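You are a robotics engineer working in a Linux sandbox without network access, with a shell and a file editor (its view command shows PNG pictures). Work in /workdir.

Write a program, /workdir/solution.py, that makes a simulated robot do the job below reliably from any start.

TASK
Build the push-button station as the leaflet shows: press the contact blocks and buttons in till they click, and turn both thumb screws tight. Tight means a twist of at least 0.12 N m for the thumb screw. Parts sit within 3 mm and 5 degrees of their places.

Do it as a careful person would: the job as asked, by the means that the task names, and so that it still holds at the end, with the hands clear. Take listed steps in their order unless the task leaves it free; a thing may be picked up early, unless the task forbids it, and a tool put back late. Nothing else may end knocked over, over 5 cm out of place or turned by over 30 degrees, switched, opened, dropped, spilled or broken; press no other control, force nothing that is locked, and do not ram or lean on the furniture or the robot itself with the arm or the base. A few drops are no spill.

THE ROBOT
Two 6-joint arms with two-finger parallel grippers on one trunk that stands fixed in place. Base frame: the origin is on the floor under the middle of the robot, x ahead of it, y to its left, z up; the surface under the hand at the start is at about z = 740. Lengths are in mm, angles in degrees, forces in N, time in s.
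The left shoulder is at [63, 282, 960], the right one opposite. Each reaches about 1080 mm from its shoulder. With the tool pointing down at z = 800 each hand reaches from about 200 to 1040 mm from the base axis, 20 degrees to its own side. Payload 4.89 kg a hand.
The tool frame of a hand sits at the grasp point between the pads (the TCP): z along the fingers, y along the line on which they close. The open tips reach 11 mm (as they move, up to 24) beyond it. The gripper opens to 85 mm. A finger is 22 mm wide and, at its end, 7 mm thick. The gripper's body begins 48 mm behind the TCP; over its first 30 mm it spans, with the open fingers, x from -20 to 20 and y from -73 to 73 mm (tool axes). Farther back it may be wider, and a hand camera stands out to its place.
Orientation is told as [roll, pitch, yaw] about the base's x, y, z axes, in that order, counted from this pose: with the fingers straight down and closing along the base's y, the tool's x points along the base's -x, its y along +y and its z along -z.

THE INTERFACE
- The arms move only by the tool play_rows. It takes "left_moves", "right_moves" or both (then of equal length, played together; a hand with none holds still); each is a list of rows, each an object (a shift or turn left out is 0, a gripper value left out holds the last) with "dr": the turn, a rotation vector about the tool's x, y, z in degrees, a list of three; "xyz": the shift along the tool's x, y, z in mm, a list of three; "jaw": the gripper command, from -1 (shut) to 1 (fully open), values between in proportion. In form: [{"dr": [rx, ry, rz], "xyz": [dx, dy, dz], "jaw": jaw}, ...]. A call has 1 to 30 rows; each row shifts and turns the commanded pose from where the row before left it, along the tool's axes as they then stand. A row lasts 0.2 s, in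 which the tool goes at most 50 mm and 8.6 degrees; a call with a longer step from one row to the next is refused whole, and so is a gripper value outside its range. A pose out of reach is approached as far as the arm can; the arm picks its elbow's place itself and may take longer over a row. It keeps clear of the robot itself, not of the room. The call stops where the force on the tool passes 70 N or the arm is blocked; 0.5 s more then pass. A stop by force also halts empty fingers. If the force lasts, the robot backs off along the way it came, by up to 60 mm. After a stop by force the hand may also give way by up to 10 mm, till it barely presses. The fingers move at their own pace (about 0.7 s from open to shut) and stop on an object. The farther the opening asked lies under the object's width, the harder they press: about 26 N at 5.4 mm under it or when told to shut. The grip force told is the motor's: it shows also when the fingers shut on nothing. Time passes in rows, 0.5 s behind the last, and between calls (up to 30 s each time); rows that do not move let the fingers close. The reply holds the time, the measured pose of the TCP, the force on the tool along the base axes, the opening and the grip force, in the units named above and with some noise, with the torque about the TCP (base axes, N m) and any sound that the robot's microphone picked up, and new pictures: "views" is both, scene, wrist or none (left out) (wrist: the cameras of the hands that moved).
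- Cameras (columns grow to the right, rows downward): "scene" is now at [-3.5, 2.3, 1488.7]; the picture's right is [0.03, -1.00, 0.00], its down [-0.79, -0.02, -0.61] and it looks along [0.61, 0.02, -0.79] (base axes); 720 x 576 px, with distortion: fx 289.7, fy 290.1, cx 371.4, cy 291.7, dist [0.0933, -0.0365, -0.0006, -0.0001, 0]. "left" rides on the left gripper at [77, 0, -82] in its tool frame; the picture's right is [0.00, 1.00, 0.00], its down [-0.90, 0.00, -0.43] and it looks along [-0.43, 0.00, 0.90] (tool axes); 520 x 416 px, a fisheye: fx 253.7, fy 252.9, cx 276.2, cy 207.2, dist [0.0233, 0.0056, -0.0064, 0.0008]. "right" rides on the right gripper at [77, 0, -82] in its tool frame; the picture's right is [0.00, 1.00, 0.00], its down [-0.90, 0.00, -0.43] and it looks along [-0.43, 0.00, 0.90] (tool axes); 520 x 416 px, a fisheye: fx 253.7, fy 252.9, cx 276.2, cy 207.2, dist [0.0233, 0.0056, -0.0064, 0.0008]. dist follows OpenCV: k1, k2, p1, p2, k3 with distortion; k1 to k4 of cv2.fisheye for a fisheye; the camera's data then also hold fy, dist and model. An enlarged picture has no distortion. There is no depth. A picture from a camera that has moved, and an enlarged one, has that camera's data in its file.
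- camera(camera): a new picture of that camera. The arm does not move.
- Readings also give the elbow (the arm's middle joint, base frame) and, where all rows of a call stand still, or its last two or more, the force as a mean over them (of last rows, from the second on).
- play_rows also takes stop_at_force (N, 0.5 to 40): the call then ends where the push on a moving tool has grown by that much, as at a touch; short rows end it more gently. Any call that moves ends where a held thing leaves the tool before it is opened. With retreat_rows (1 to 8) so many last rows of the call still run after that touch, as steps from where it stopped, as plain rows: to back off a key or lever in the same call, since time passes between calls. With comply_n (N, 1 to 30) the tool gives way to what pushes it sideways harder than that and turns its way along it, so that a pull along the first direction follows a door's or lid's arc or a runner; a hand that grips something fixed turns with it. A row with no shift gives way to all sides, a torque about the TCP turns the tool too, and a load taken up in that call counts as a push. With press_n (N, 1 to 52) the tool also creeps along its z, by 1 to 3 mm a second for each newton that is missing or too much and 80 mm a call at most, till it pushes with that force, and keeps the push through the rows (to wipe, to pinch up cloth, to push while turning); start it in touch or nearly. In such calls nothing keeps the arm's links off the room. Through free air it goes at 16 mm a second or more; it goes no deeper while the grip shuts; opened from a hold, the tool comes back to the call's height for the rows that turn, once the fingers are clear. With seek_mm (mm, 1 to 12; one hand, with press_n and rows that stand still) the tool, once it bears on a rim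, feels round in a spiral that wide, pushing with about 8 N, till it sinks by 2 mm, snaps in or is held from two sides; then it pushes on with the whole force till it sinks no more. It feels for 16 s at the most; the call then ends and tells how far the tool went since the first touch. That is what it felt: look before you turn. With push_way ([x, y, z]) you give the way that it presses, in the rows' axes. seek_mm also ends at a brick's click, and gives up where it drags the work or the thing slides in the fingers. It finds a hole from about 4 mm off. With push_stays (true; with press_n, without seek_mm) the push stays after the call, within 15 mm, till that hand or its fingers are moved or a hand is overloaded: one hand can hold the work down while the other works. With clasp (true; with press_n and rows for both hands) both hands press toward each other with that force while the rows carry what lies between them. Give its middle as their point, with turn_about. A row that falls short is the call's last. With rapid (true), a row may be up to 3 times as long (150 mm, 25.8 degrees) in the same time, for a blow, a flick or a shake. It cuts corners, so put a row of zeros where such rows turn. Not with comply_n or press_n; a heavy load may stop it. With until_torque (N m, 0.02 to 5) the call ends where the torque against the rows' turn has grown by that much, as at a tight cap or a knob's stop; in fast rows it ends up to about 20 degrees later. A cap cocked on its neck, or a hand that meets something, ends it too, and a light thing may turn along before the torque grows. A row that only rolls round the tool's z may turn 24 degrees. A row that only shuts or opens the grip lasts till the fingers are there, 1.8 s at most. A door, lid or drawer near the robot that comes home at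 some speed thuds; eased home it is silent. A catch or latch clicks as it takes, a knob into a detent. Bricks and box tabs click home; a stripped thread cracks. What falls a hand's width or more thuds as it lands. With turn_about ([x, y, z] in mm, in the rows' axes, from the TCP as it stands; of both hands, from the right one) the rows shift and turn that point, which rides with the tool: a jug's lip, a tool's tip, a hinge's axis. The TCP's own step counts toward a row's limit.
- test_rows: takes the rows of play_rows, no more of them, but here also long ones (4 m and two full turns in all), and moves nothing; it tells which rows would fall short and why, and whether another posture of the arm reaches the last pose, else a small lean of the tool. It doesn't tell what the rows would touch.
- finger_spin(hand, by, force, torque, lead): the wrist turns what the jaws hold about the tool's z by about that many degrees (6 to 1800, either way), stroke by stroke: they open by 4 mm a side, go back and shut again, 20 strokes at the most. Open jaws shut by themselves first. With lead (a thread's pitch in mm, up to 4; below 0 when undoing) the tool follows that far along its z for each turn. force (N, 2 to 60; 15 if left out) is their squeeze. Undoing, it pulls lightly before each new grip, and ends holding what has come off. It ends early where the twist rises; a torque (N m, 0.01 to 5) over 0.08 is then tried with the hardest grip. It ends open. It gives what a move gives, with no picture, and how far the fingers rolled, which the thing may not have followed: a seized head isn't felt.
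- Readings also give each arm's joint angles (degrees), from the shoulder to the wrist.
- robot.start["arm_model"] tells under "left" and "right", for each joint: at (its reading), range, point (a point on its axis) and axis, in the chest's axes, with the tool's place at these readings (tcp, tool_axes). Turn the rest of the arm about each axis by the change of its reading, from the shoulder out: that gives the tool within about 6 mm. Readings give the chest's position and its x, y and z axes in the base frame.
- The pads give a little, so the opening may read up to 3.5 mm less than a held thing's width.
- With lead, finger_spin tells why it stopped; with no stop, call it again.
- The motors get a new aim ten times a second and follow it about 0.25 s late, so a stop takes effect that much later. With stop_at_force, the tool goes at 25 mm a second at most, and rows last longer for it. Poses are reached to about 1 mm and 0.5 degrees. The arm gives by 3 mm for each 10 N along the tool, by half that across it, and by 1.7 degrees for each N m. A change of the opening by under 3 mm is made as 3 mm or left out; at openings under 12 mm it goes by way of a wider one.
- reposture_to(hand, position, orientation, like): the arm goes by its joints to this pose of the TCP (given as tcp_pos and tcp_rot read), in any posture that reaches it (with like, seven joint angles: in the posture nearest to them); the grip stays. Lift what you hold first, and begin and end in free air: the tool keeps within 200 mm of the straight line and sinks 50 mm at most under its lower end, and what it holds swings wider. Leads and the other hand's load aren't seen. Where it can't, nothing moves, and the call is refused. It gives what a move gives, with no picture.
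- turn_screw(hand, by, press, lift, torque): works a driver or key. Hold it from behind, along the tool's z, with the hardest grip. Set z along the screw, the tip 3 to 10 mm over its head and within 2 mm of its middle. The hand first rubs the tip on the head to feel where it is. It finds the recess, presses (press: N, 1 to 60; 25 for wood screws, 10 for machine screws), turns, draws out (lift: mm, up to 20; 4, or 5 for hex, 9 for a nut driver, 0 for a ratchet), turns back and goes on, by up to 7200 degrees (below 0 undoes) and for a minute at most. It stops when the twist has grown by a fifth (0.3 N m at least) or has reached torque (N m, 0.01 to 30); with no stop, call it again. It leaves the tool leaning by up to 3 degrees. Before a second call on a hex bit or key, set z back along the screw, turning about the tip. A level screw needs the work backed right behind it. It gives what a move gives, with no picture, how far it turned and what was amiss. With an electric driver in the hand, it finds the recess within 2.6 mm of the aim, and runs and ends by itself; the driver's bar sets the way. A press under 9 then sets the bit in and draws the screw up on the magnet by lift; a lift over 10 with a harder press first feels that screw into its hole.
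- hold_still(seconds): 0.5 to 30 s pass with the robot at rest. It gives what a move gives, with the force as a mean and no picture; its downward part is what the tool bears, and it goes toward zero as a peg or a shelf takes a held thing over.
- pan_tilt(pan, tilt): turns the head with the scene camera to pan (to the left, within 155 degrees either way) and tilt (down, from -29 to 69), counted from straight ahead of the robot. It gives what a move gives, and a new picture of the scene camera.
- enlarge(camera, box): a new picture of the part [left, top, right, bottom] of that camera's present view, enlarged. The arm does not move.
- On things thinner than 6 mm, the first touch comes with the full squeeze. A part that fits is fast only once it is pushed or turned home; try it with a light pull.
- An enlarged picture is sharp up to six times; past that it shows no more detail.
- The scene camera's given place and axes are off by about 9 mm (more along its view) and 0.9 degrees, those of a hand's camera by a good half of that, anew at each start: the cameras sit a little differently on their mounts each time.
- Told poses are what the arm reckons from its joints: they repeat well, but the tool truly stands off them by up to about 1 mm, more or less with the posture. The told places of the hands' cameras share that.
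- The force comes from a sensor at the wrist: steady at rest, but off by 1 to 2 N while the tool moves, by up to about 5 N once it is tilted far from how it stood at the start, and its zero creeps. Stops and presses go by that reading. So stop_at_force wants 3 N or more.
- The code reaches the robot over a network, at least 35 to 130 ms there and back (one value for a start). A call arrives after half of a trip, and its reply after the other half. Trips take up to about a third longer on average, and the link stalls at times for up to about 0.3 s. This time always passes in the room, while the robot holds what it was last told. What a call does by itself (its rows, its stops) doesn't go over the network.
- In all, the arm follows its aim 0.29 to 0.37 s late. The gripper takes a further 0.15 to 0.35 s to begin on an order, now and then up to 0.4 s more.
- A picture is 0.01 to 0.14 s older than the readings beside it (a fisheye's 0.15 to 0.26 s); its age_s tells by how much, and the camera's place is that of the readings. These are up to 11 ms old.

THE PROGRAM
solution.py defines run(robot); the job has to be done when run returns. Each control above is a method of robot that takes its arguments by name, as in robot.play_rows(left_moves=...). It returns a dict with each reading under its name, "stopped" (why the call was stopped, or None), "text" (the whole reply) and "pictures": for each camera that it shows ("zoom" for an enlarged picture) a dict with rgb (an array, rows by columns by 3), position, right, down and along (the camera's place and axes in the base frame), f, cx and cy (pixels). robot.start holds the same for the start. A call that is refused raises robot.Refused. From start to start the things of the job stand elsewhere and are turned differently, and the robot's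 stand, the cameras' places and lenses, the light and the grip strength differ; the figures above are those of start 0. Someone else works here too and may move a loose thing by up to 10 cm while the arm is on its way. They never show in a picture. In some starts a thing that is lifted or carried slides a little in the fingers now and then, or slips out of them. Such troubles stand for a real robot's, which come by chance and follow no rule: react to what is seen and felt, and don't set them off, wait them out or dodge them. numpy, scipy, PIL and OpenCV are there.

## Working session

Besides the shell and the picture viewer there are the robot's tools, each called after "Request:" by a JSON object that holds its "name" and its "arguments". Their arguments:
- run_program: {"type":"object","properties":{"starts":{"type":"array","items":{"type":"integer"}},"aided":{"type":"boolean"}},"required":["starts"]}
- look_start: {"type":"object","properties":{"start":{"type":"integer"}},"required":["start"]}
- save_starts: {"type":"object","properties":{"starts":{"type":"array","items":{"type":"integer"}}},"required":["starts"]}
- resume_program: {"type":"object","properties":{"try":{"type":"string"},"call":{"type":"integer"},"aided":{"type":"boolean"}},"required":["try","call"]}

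Start 0 reads:
clock: 0.0
left_tcp_pos: [668.2, 297.6, 1079.6]
left_tcp_rot: [0.0, 0.0, 0.0]
left_ft_force: [0.0, 0.0, 0.0]
left_torque: [0.0, 0.0, 0.0]
left_gripper_width: 85.1
left_grip_force: 0.0
left_joint angles: [-1.1, 15.9, 0.0, 80.9, 96.9, 90.0, -1.1]
left_elbow: [177.0, 414.9, 1368.9]
right_tcp_pos: [513.2, -227.1, 1082.1]
right_tcp_rot: [-0.1, -0.1, 0.0]
right_ft_force: [0.0, 0.0, 0.0]
right_torque: [0.0, 0.0, 0.0]
right_gripper_width: 85.1
right_grip_force: 0.0
right_joint angles: [7.3, -1.8, 0.0, 100.7, 99.0, 90.1, 7.4]
right_elbow: [46.1, -414.9, 1384.9]
chest position: [0.1, 0.1, 959.8]
chest axes: [[1.0, 0.0, 0.0], [0.0, 1.0, 0.0], [0.0, 0.0, 1.0]]
head pan, tilt: [1.6, 52.4]
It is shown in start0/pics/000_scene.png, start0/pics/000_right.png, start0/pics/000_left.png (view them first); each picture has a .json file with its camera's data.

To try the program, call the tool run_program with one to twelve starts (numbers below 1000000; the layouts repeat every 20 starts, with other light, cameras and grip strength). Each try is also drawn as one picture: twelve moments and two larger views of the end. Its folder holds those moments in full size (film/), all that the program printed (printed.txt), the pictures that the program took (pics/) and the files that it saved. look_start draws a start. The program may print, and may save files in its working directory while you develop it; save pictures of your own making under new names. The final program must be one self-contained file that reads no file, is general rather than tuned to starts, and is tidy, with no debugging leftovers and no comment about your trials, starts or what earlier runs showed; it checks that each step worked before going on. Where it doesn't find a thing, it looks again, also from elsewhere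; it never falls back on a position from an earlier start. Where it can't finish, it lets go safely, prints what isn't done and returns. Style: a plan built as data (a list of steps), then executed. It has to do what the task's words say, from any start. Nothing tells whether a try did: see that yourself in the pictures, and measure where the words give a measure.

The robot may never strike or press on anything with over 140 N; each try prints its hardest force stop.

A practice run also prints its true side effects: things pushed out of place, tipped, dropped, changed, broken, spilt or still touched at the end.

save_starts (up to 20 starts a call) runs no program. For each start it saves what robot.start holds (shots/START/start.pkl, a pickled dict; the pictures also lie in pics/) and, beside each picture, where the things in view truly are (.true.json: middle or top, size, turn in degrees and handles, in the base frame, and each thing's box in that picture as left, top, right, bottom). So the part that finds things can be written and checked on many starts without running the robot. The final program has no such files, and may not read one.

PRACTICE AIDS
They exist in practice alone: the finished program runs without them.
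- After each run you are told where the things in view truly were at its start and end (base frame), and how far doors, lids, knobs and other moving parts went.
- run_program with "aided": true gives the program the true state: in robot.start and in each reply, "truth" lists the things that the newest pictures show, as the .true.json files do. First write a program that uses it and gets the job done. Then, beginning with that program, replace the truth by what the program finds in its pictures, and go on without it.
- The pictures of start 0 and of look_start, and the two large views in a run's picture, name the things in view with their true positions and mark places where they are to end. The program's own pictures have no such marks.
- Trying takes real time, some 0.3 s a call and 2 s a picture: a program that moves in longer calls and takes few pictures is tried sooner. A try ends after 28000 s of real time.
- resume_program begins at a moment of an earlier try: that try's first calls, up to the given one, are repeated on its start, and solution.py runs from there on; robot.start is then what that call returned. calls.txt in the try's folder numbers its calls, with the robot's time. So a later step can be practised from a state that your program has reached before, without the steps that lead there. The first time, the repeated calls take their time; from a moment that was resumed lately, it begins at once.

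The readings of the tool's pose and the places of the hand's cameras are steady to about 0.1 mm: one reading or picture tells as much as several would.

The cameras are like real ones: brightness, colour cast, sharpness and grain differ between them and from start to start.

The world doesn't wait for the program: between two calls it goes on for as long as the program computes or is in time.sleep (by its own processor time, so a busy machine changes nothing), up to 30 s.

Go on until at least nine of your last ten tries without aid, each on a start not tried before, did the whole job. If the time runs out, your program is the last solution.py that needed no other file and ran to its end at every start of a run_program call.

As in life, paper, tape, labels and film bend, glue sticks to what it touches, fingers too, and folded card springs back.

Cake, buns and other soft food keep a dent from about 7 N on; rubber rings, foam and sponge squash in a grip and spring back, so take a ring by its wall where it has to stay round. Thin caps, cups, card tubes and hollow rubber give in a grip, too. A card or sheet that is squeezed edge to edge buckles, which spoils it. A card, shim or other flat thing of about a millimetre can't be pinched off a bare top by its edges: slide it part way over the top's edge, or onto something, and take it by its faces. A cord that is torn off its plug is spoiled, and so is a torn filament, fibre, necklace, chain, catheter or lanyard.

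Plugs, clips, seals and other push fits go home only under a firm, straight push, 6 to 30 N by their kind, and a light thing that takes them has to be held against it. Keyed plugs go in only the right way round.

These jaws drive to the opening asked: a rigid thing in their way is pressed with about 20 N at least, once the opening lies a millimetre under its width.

```bash
cd /workdir; ls -laR . | head -60; cat start0/pics/*.json; nproc; free -g; python3 -c "import cv2, scipy, numpy; print(cv2.__version__, scipy.__version__, numpy.__version__)"
```

```text
.:
total 16
drwxr-xr-x  4 agent agent 4096 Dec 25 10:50 .
drwxr-xr-x 22 root  root  4096 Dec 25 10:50 ..
drwxr-xr-x  2 agent agent 4096 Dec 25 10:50 pics
drwxr-xr-x  3 agent agent 4096 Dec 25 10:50 start0

./pics:
total 8
drwxr-xr-x 2 agent agent 4096 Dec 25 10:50 .
drwxr-xr-x 4 agent agent 4096 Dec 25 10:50 ..

./start0:
total 12
drwxr-xr-x 3 agent agent 4096 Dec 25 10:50 .
drwxr-xr-x 4 agent agent 4096 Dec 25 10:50 ..
drwxr-xr-x 2 agent agent 4096 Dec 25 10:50 pics

./start0/pics:
total 1252
drwxr-xr-x 2 agent agent   4096 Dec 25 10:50 .
drwxr-xr-x 3 agent agent   4096 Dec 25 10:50 ..
-rw-r--r-- 1 agent agent    269 Jan  1  1970 000_left.json
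-rw-r--r-- 1 agent agent 356499 Jan  1  1970 000_left.png
-rw-r--r-- 1 agent agent    271 Jan  1  1970 000_right.json
-rw-r--r-- 1 agent agent 354777 Jan  1  1970 000_right.png
-rw-r--r-- 1 agent agent    272 Jan  1  1970 000_scene.json
-rw-r--r-- 1 agent agent 544684 Jan  1  1970 000_scene.png
{"position": [590.8, 299.0, 1161.3], "right": [-0.0008, 1.0, 0.0005], "down": [0.9032, 0.0005, 0.4292], "along": [0.4292, 0.0008, -0.9032], "f": 253.7, "cx": 276.2, "cy": 207.2, "fy": 252.9, "dist": [0.0233, 0.0056, -0.0064, 0.0008], "model": "fisheye", "age_s": 0.185}{"position": [436.6, -226.2, 1163.1], "right": [0.0001, 1.0, -0.0008], "down": [0.9024, 0.0002, 0.4309], "along": [0.4309, -0.0008, -0.9024], "f": 253.7, "cx": 276.2, "cy": 207.2, "fy": 252.9, "dist": [0.0233, 0.0056, -0.0064, 0.0008], "model": "fisheye", "age_s": 0.204}{"position": [-3.5, 2.3, 1488.7], "right": [0.0275, -0.9996, 0.0], "down": [-0.7923, -0.0218, -0.6097], "along": [0.6095, 0.0168, -0.7926], "f": 289.7, "cx": 371.4, "cy": 291.7, "fy": 290.1, "dist": [0.0933, -0.0365, -0.0006, -0.0001, 0], "model": "radial", "age_s": 0.03}2
               total        used        free      shared  buff/cache   available
Mem:               3           0           3           0           0           3
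Swap:              0           0           0
4.12.0 1.16.1 2.3.5
```

View /workdir/start0/pics/000_scene.png

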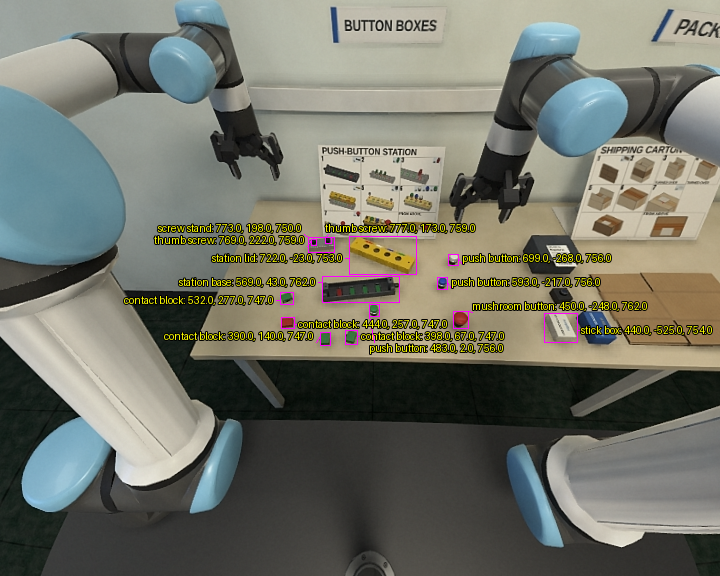

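View /workdir/start0/pics/000_right.png

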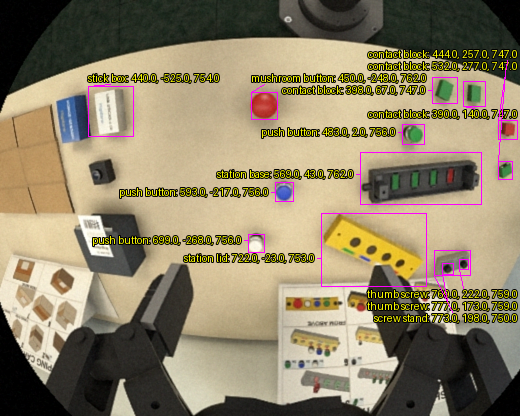

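View /workdir/start0/pics/000_left.png

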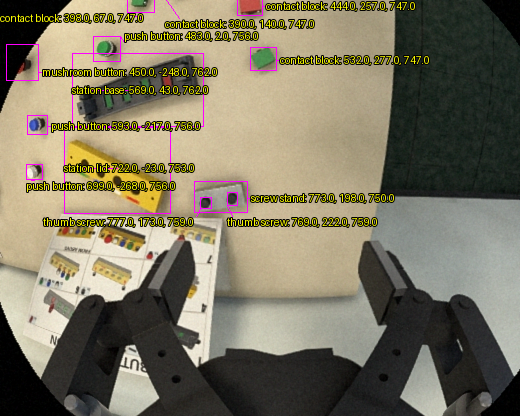

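Request:
{"name": "save_starts", "arguments": {"starts": [0,1,2,3,4,5,6,7,8,9,10,11,12,13,14,15,16,17,18,19]}}

```text
shots/0: start.pkl, pics/000_scene.true.json, pics/000_right.true.json, pics/000_left.true.json
shots/1: start.pkl, pics/000_scene.true.json, pics/000_right.true.json, pics/000_left.true.json
shots/2: start.pkl, pics/000_scene.true.json, pics/000_right.true.json, pics/000_left.true.json
shots/3: start.pkl, pics/000_scene.true.json, pics/000_right.true.json, pics/000_left.true.json
shots/4: start.pkl, pics/000_scene.true.json, pics/000_right.true.json, pics/000_left.true.json
shots/5: start.pkl, pics/000_scene.true.json, pics/000_right.true.json, pics/000_left.true.json
shots/6: start.pkl, pics/000_scene.true.json, pics/000_right.true.json, pics/000_left.true.json
shots/7: start.pkl, pics/000_scene.true.json, pics/000_right.true.json, pics/000_left.true.json
shots/8: start.pkl, pics/000_scene.true.json, pics/000_right.true.json, pics/000_left.true.json
shots/9: start.pkl, pics/000_scene.true.json, pics/000_right.true.json, pics/000_left.true.json
shots/10: start.pkl, pics/000_scene.true.json, pics/000_right.true.json, pics/000_left.true.json
shots/11: start.pkl, pics/000_scene.true.json, pics/000_right.true.json, pics/000_left.true.json
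shots/12: start.pkl, pics/000_scene.true.json, pics/000_right.true.json, pics/000_left.true.json
shots/13: start.pkl, pics/000_scene.true.json, pics/000_right.true.json, pics/000_left.true.json
shots/14: start.pkl, pics/000_scene.true.json, pics/000_right.true.json, pics/000_left.true.json
shots/15: start.pkl, pics/000_scene.true.json, pics/000_right.true.json, pics/000_left.true.json
shots/16: start.pkl, pics/000_scene.true.json, pics/000_right.true.json, pics/000_left.true.json
shots/17: start.pkl, pics/000_scene.true.json, pics/000_right.true.json, pics/000_left.true.json
shots/18: start.pkl, pics/000_scene.true.json, pics/000_right.true.json, pics/000_left.true.json
shots/19: start.pkl, pics/000_scene.true.json, pics/000_right.true.json, pics/000_left.true.json
```

```bash
cd /workdir; cat > solution.py <<'EOF'
import numpy as np, pickle
from PIL import Image
def run(robot):
    s = robot.start
    for k,v in s.items():
        if k!='pictures': print(k, ':', v)
    for k,p in s['pictures'].items():
        print(k, {a:b for a,b in p.items() if a!='rgb'})
    for box in ([312,140,452,245],[318,150,385,200],[380,150,447,200],[318,195,385,245],[380,195,447,245],[300,225,430,320],[270,270,400,360],[420,240,500,340]):
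        r = robot.enlarge(camera='scene', box=box)
        p = r['pictures']['zoom']
        print(p['rgb'].shape, {a:b for a,b in p.items() if a!='rgb'})
    print(r['text'])
    print(r.keys())
EOF
```

```text
(no output)
```

Request:
{"name": "run_program", "arguments": {"starts": [0], "aided": true}}

```text
start 0: the program ran to its end; ended at 1 s after 8 calls; force stops 0; side effects: none; picture: runs/002_start0/film.png
truly, at the start (base frame, mm): station base middle [569.0, 43.0, 762.0], turned 98.0 degrees; station lid middle [722.0, -23.0, 753.0], turned 63.0 degrees; contact block middle [398.0, 67.0, 747.0], turned 76.0 degrees; push button middle [483.0, 2.0, 756.0], turned 165.0 degrees; contact block middle [390.0, 140.0, 747.0], turned 94.0 degrees; push button middle [593.0, -217.0, 756.0], turned -136.0 degrees; contact block middle [532.0, 277.0, 747.0], turned -151.0 degrees; push button middle [699.0, -268.0, 756.0], turned 133.0 degrees; contact block middle [444.0, 257.0, 747.0], turned 6.0 degrees; mushroom button middle [450.0, -248.0, 762.0], turned -17.0 degrees; thumb screw middle [769.0, 222.0, 759.0], turned 100.0 degrees; thumb screw middle [777.0, 173.0, 759.0], turned 100.0 degrees; screw stand middle [773.0, 198.0, 750.0], turned -80.0 degrees; stick box middle [440.0, -525.0, 754.0], turned -90.0 degrees
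truly, at the end (base frame, mm): station base middle [569.0, 43.0, 762.0], turned 98.0 degrees; station lid middle [722.0, -23.0, 753.0], turned 63.0 degrees; contact block middle [398.0, 67.0, 747.0], turned 76.0 degrees; push button middle [483.0, 2.0, 756.0], turned 165.0 degrees; contact block middle [390.0, 140.0, 747.0], turned 94.0 degrees; push button middle [593.0, -217.0, 756.0], turned -136.0 degrees; contact block middle [532.0, 277.0, 747.0], turned -151.0 degrees; push button middle [699.0, -268.0, 756.0], turned 133.0 degrees; contact block middle [444.0, 257.0, 747.0], turned 6.0 degrees; mushroom button middle [450.0, -248.0, 762.0], turned -17.0 degrees; thumb screw middle [769.0, 222.0, 759.0], turned 100.0 degrees; thumb screw middle [777.0, 173.0, 759.0], turned 100.0 degrees; screw stand middle [773.0, 198.0, 750.0], turned -80.0 degrees; stick box middle [440.0, -525.0, 754.0], turned -90.0 degrees
', 'age_s': 0.204}
left {'position': array([ 590.8,  299. , 1161.3]), 'right': array([-8.e-04,  1.e+00,  5.e-04]), 'down': array([9.032e-01, 5.000e-04, 4.292e-01]), 'along': array([ 4.292e-01,  8.000e-04, -9.032e-01]), 'f': 253.7, 'cx': 276.2, 'cy': 207.2, 'fy': 252.9, 'dist': array([ 0.0233,  0.0056, -0.0064,  0.0008]), 'model': 'fisheye', 'age_s': 0.185}
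(579, 720, 3) {'position': array([  -3.5,    2.3, 1488.7]), 'right': array([ 0.0275, -0.9996,  0.    ]), 'down': array([-0.7923, -0.0218, -0.6097]), 'along': array([ 0.6095,  0.0168, -0.7926]), 'f': 1501.9, 'cx': 306.0, 'cy': 792.8, 'age_s': 0.03}
(579, 720, 3) {'position': array([  -3.5,    2.3, 1488.7]), 'right': array([ 0.0275, -0.9996,  0.    ]), 'down': array([-0.7923, -0.0218, -0.6097]), 'along': array([ 0.6095,  0.0168, -0.7926]), 'f': 3149.5, 'cx': 573.7, 'cy': 1534.7, 'age_s': 0.03}
(579, 720, 3) {'position': array([  -3.5,    2.3, 1488.7]), 'right': array([ 0.0275, -0.9996,  0.    ]), 'down': array([-0.7923, -0.0218, -0.6097]), 'along': array([ 0.6095,  0.0168, -0.7926]), 'f': 3157.6, 'cx': -92.3, 'cy': 1537.0, 'age_s': 0.04}
(579, 720, 3) {'position': array([  -3.5,    2.3, 1488.7]), 'right': array([ 0.0275, -0.9996,  0.    ]), 'down': array([-0.7923, -0.0218, -0.6097]), 'along': array([ 0.6095,  0.0168, -0.7926]), 'f': 3129.5, 'cx': 573.7, 'cy': 1055.8, 'age_s': 0.029}
(579, 720, 3) {'position': array([  -3.5,    2.3, 1488.7]), 'right': array([ 0.0275, -0.9996,  0.    ]), 'down': array([-0.7923, -0.0218, -0.6097]), 'along': array([ 0.6095,  0.0168, -0.7926]), 'f': 3141.5, 'cx': -92.8, 'cy': 1058.3, 'age_s': 0.053}
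(579, 720, 3) {'position': array([  -3.5,    2.3, 1488.7]), 'right': array([ 0.0275, -0.9996,  0.    ]), 'down': array([-0.7923, -0.0218, -0.6097]), 'along': array([ 0.6095,  0.0168, -0.7926]), 'f': 1612.8, 'cx': 395.0, 'cy': 394.9, 'age_s': 0.052}
(579, 720, 3) {'position': array([  -3.5,    2.3, 1488.7]), 'right': array([ 0.0275, -0.9996,  0.    ]), 'down': array([-0.7923, -0.0218, -0.6097]), 'along': array([ 0.6095,  0.0168, -0.7926]), 'f': 1618.2, 'cx': 560.2, 'cy': 160.2, 'age_s': 0.042}
(579, 720, 3) {'position': array([  -3.5,    2.3, 1488.7]), 'right': array([ 0.0275, -0.9996,  0.    ]), 'down': array([-0.7923, -0.0218, -0.6097]), 'along': array([ 0.6095,  0.0168, -0.7926]), 'f': 1686.5, 'cx': -149.0, 'cy': 298.8, 'age_s': 0.042}
5.82 times; it has an f, cx and cy of its own
dict_keys(['stopped', 'text', '5.82 times; it has an f, cx and cy of its own', 'truth', 'pictures'])
```

```bash
cd /workdir; ls -R runs | head -50; cat runs/002_start0/printed.txt | head -40; cat shots/0/pics/000_scene.true.json
```

```text
runs:
002_start0

runs/002_start0:
calls.txt
film
film.png
pics
printed.txt
solution.py

runs/002_start0/film:
00_0s.png
01_0s.png
02_0s.png
03_0s.png
04_0s.png
05_0s.png
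06_1s.png
07_1s.png
08_1s.png
09_1s.png
10_1s.png
11_1s.png

runs/002_start0/pics:
000_left.json
000_left.png
000_right.json
000_right.png
000_scene.json
000_scene.png
001_zoom.json
001_zoom.png
002_zoom.json
002_zoom.png
003_zoom.json
003_zoom.png
004_zoom.json
004_zoom.png
005_zoom.json
005_zoom.png
006_zoom.json
006_zoom.png
007_zoom.json
007_zoom.png
008_zoom.json
008_zoom.png
stopped : None
text : clock: 0.0
left_tcp_pos: [668.2, 297.6, 1079.6]
left_tcp_rot: [0.0, 0.0, 0.0]
left_ft_force: [0.0, 0.0, 0.0]
left_torque: [0.0, 0.0, 0.0]
left_gripper_width: 85.1
left_grip_force: 0.0
left_joint angles: [-1.1, 15.9, 0.0, 80.9, 96.9, 90.0, -1.1]
left_elbow: [177.0, 414.9, 1368.9]
right_tcp_pos: [513.2, -227.1, 1082.1]
right_tcp_rot: [-0.1, -0.1, 0.0]
right_ft_force: [0.0, 0.0, 0.0]
right_torque: [0.0, 0.0, 0.0]
right_gripper_width: 85.1
right_grip_force: 0.0
right_joint angles: [7.3, -1.8, 0.0, 100.7, 99.0, 90.1, 7.4]
right_elbow: [46.1, -414.9, 1384.9]
chest position: [0.1, 0.1, 959.8]
chest axes: [[1.0, 0.0, 0.0], [0.0, 1.0, 0.0], [0.0, 0.0, 1.0]]
head pan, tilt: [1.6, 52.4]
clock : 0.0
left_tcp_pos : [668.2, 297.6, 1079.6]
left_tcp_rot : [0.0, 0.0, 0.0]
left_ft_force : [0.0, 0.0, 0.0]
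left_torque : [0.0, 0.0, 0.0]
left_gripper_width : 85.1
left_grip_force : 0.0
left_joint angles : [-1.1, 15.9, 0.0, 80.9, 96.9, 90.0, -1.1]
left_elbow : [177.0, 414.9, 1368.9]
right_tcp_pos : [513.2, -227.1, 1082.1]
right_tcp_rot : [-0.1, -0.1, 0.0]
right_ft_force : [0.0, 0.0, 0.0]
right_torque : [0.0, 0.0, 0.0]
right_gripper_width : 85.1
right_grip_force : 0.0
right_joint angles : [7.3, -1.8, 0.0, 100.7, 99.0, 90.1, 7.4]
right_elbow : [46.1, -414.9, 1384.9]
chest position : [0.1, 0.1, 959.8]
chest axes : [[1.0, 0.0, 0.0], [0.0, 1.0, 0.0], [0.0, 0.0, 1.0]]
{"time_s": 0.0, "things": [{"name": "station base", "centre": [569.0, 43.0, 762.0], "size": [247.0, 58.0, 44.0], "yaw": 98.0, "tilt": 0, "foot_top_z": [740.0, 783.0], "box": [322, 276, 399, 302]}, {"name": "station lid", "centre": [722.0, -23.0, 753.0], "size": [230.0, 58.0, 26.0], "yaw": 63.0, "tilt": 0, "foot_top_z": [740.0, 766.0], "box": [349, 236, 416, 274]}, {"name": "contact block", "centre": [398.0, 67.0, 747.0], "size": [14.0, 32.0, 28.0], "yaw": 76.0, "tilt": 90, "foot_top_z": [740.0, 754.0], "box": [345, 330, 357, 344]}, {"name": "push button", "centre": [483.0, 2.0, 756.0], "size": [30.0, 30.0, 33.0], "yaw": 165.0, "tilt": 0, "foot_top_z": [740.0, 773.0], "box": [369, 304, 379, 316]}, {"name": "contact block", "centre": [390.0, 140.0, 747.0], "size": [14.0, 32.0, 28.0], "yaw": 94.0, "tilt": 90, "foot_top_z": [740.0, 754.0], "box": [320, 332, 330, 345]}, {"name": "push button", "centre": [593.0, -217.0, 756.0], "size": [30.0, 30.0, 33.0], "yaw": -136.0, "tilt": 0, "foot_top_z": [740.0, 773.0], "box": [437, 277, 447, 289]}, {"name": "contact block", "centre": [532.0, 277.0, 747.0], "size": [14.0, 32.0, 28.0], "yaw": -151.0, "tilt": 90, "foot_top_z": [740.0, 754.0], "box": [280, 292, 293, 304]}, {"name": "push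 button", "centre": [699.0, -268.0, 756.0], "size": [30.0, 30.0, 33.0], "yaw": 133.0, "tilt": 0, "foot_top_z": [740.0, 773.0], "box": [448, 254, 458, 265]}, {"name": "contact block", "centre": [444.0, 257.0, 747.0], "size": [14.0, 32.0, 28.0], "yaw": 6.0, "tilt": 90, "foot_top_z": [740.0, 754.0], "box": [281, 317, 294, 328]}, {"name": "mushroom button", "centre": [450.0, -248.0, 762.0], "size": [40.0, 40.0, 44.0], "yaw": -17.0, "tilt": 0, "foot_top_z": [740.0, 784.0], "box": [453, 311, 468, 328]}, {"name": "thumb screw", "centre": [769.0, 222.0, 759.0], "size": [18.0, 18.0, 30.0], "yaw": 100.0, "tilt": 0, "foot_top_z": [744.0, 774.0], "box": [311, 239, 316, 245]}, {"name": "thumb screw", "centre": [777.0, 173.0, 759.0], "size": [18.0, 18.0, 30.0], "yaw": 100.0, "tilt": 0, "foot_top_z": [744.0, 774.0], "box": [325, 237, 331, 243]}, {"name": "screw stand", "centre": [773.0, 198.0, 750.0], "size": [90.0, 40.0, 20.0], "yaw": -80.0, "tilt": 0, "foot_top_z": [740.0, 760.0], "box": [308, 237, 334, 252]}, {"name": "stick box", "centre": [440.0, -525.0, 754.0], "size": [46.0, 75.0, 28.0], "yaw": -90.0, "tilt": 0, "foot_top_z": [740.0, 768.0], "box": [544, 313, 577, 342]}]}
```

View /workdir/runs/002_start0/pics/001_zoom.png

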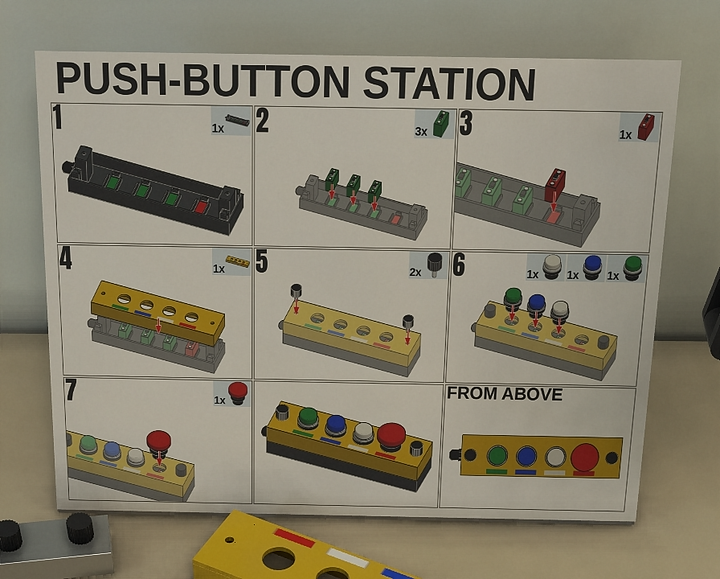

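View /workdir/runs/002_start0/pics/006_zoom.png

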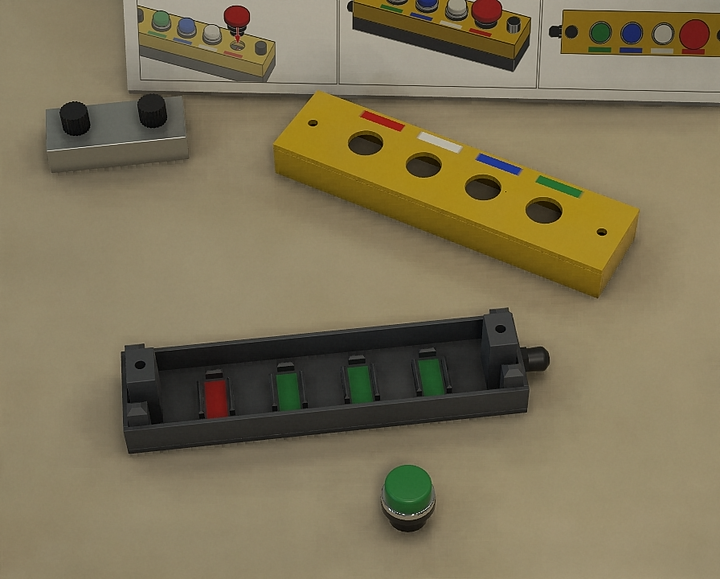

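View /workdir/runs/002_start0/pics/007_zoom.png

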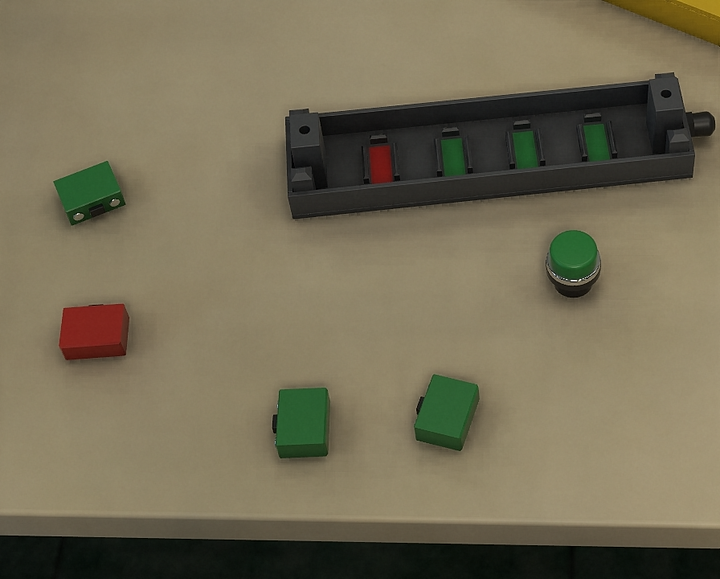

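```bash
cd /workdir; cat runs/002_start0/printed.txt | sed -n 40,48p | cut -c1-3000
```

```text
chest axes : [[1.0, 0.0, 0.0], [0.0, 1.0, 0.0], [0.0, 0.0, 1.0]]
head pan, tilt : [1.6, 52.4]
truth : [{'name': 'station base', 'centre': [569.0, 43.0, 762.0], 'size': [247.0, 58.0, 44.0], 'yaw': 98.0, 'tilt': 0, 'foot_top_z': [740.0, 783.0]}, {'name': 'station lid', 'centre': [722.0, -23.0, 753.0], 'size': [230.0, 58.0, 26.0], 'yaw': 63.0, 'tilt': 0, 'foot_top_z': [740.0, 766.0]}, {'name': 'contact block', 'centre': [398.0, 67.0, 747.0], 'size': [14.0, 32.0, 28.0], 'yaw': 76.0, 'tilt': 90, 'foot_top_z': [740.0, 754.0]}, {'name': 'push button', 'centre': [483.0, 2.0, 756.0], 'size': [30.0, 30.0, 33.0], 'yaw': 165.0, 'tilt': 0, 'foot_top_z': [740.0, 773.0]}, {'name': 'contact block', 'centre': [390.0, 140.0, 747.0], 'size': [14.0, 32.0, 28.0], 'yaw': 94.0, 'tilt': 90, 'foot_top_z': [740.0, 754.0]}, {'name': 'push button', 'centre': [593.0, -217.0, 756.0], 'size': [30.0, 30.0, 33.0], 'yaw': -136.0, 'tilt': 0, 'foot_top_z': [740.0, 773.0]}, {'name': 'contact block', 'centre': [532.0, 277.0, 747.0], 'size': [14.0, 32.0, 28.0], 'yaw': -151.0, 'tilt': 90, 'foot_top_z': [740.0, 754.0]}, {'name': 'push button', 'centre': [699.0, -268.0, 756.0], 'size': [30.0, 30.0, 33.0], 'yaw': 133.0, 'tilt': 0, 'foot_top_z': [740.0, 773.0]}, {'name': 'contact block', 'centre': [444.0, 257.0, 747.0], 'size': [14.0, 32.0, 28.0], 'yaw': 6.0, 'tilt': 90, 'foot_top_z': [740.0, 754.0]}, {'name': 'mushroom button', 'centre': [450.0, -248.0, 762.0], 'size': [40.0, 40.0, 44.0], 'yaw': -17.0, 'tilt': 0, 'foot_top_z': [740.0, 784.0]}, {'name': 'thumb screw', 'centre': [769.0, 222.0, 759.0], 'size': [18.0, 18.0, 30.0], 'yaw': 100.0, 'tilt': 0, 'foot_top_z': [744.0, 774.0]}, {'name': 'thumb screw', 'centre': [777.0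, 173.0, 759.0], 'size': [18.0, 18.0, 30.0], 'yaw': 100.0, 'tilt': 0, 'foot_top_z': [744.0, 774.0]}, {'name': 'screw stand', 'centre': [773.0, 198.0, 750.0], 'size': [90.0, 40.0, 20.0], 'yaw': -80.0, 'tilt': 0, 'foot_top_z': [740.0, 760.0]}, {'name': 'stick box', 'centre': [440.0, -525.0, 754.0], 'size': [46.0, 75.0, 28.0], 'yaw': -90.0, 'tilt': 0, 'foot_top_z': [740.0, 768.0]}]
arm_model : {'left': {'at': [-1.09, 15.93, 0.0, 80.95, 96.87, 90.0, -1.09], 'range': [[-170.0, 170.0], [-95.0, 112.0], [0.0, 0.0], [2.0, 164.0], [-66.0, 273.0], [-170.0, 170.0], [-175.0, 175.0]], 'point': [[60.0, 420.0, 0.0], [62.6, 282.0, 0.0], [62.6, 282.0, 0.0], [176.8, 415.2, 408.7], [565.9, 422.6, 361.7], [568.3, 295.7, 361.7], [668.3, 297.6, 261.6]], 'axis': [[0.0, 0.0, -1.0], [-0.0191, 0.9998, 0.0], [0.0, 0.0, 0.0], [-0.0191, 0.9998, 0.0], [0.0191, -0.9998, 0.0], [0.9998, 0.0191, -0.0003], [0.0003, 0.0, 1.0]], 'slides': [False, False, False, False, False, False, False], 'tcp': [668.2, 297.6, 119.6], 'tool_axes': [[-1.0, 0.0, 0.0003], [0.0, 1.0, 0.0], [-0.0003, 0.0, -1.0]]}, 'right': {'at': [7.34, -1.8, 0.0, 100.71, 98.99, 90.09, 7.38], 'range': [[-170.0, 170.0], [-95.0, 112.0], [0.0, 0.0], [2.0, 164.0], [-66.0, 273.0], [-170.0, 170.0], [-175.0, 175.0]], 'point': [[60.0, -420.0, 0.0], [42.4, -283.1, 0.0], [42.4, -283.1, 0.0], [45.8, -414.8, 424.8], [429.9, -365.3, 364.1], [413.7, -239.3, 364.1], [513.1, -226.7, 264.2]], 'axis': [[0.0, 0.0, 1.0], [-0.1277, 0.9918, 0.0], [0.0, 0.0, 0.0], [-0.1277, 0.9918, 0.0], [0.1277, -0.9918, 0.0], [-0.9918, -0.1277, -0.0015], [0.0017, -0.0013, -1.0]], 'slides': [False, False, False, False, False, False, False], 'tcp': [513.3, -226.9, 122.2], 'tool_axes': [[-1.0, 0.0006, -0.0017], [0.0006, 1.0, -0.0013], [0.0017, -0.0013, -1.0]]}}
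scene {'position': array([  -3.5,    2.3, 1488.7]), 'right': array([ 0.0275, -0.9996,  0.    ]), 'down': array([-0.7923, -0.0218, -0.6097]), 'along': array([ 0.6095,  0.0168, -0.7926]), 'f': 289.7, 'cx': 371.4, 'cy': 291.7, 'fy': 290.1, 'dist': array([ 0.0933, -0.0365, -0.0006, -0.0001,  0.    ]), 'model': 'radial', 'age_s': 0.03}
right {'position': array([ 436.6, -226.2, 1163.1]), 'right': array([ 1.e-04,  1.e+00, -8.e-04]), 'down': array([9.024e-01, 2.000e-04, 4.309e-01]), 'along': array([ 4.309e-01, -8.000e-04, -9.024e-01]), 'f': 253.7, 'cx': 276.2, 'cy': 207.2, 'fy': 252.9, 'dist': array([ 0.0233,  0.0056, -0.0064,  0.0008]), 'model': 'fisheye', 'age_s': 0.204}
left {'position': array([ 590.8,  299. , 1161.3]), 'right': array([-8.e-04,  1.e+00,  5.e-04]), 'down': array([9.032e-01, 5.000e-04, 4.292e-01]), 'along': array([ 4.292e-01,  8.000e-04, -9.032e-01]), 'f': 253.7, 'cx': 276.2, 'cy': 207.2, 'fy': 252.9, 'dist': array([ 0.0233,  0.0056, -0.0064,  0.0008]), 'model': 'fisheye', 'age_s': 0.185}
(579, 720, 3) {'position': array([  -3.5,    2.3, 1488.7]), 'right': array([ 0.0275, -0.9996,  0.    ]), 'down': array([-0.7923, -0.0218, -0.6097]), 'along': array([ 0.6095,  0.0168, -0.7926]), 'f': 1501.9, 'cx': 306.0, 'cy': 792.8, 'age_s': 0.03}
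(579, 720, 3) {'position': array([  -3.5,    2.3, 1488.7]), 'right': array([ 0.0275, -0.9996,  0.    ]), 'down': array([-0.7923, -0.0218, -0.6097]), 'along': array([ 0.6095,  0.0168, -0.7926]), 'f': 3149.5, 'cx': 573.7, 'cy': 1534.7, 'age_s': 0.03}
```

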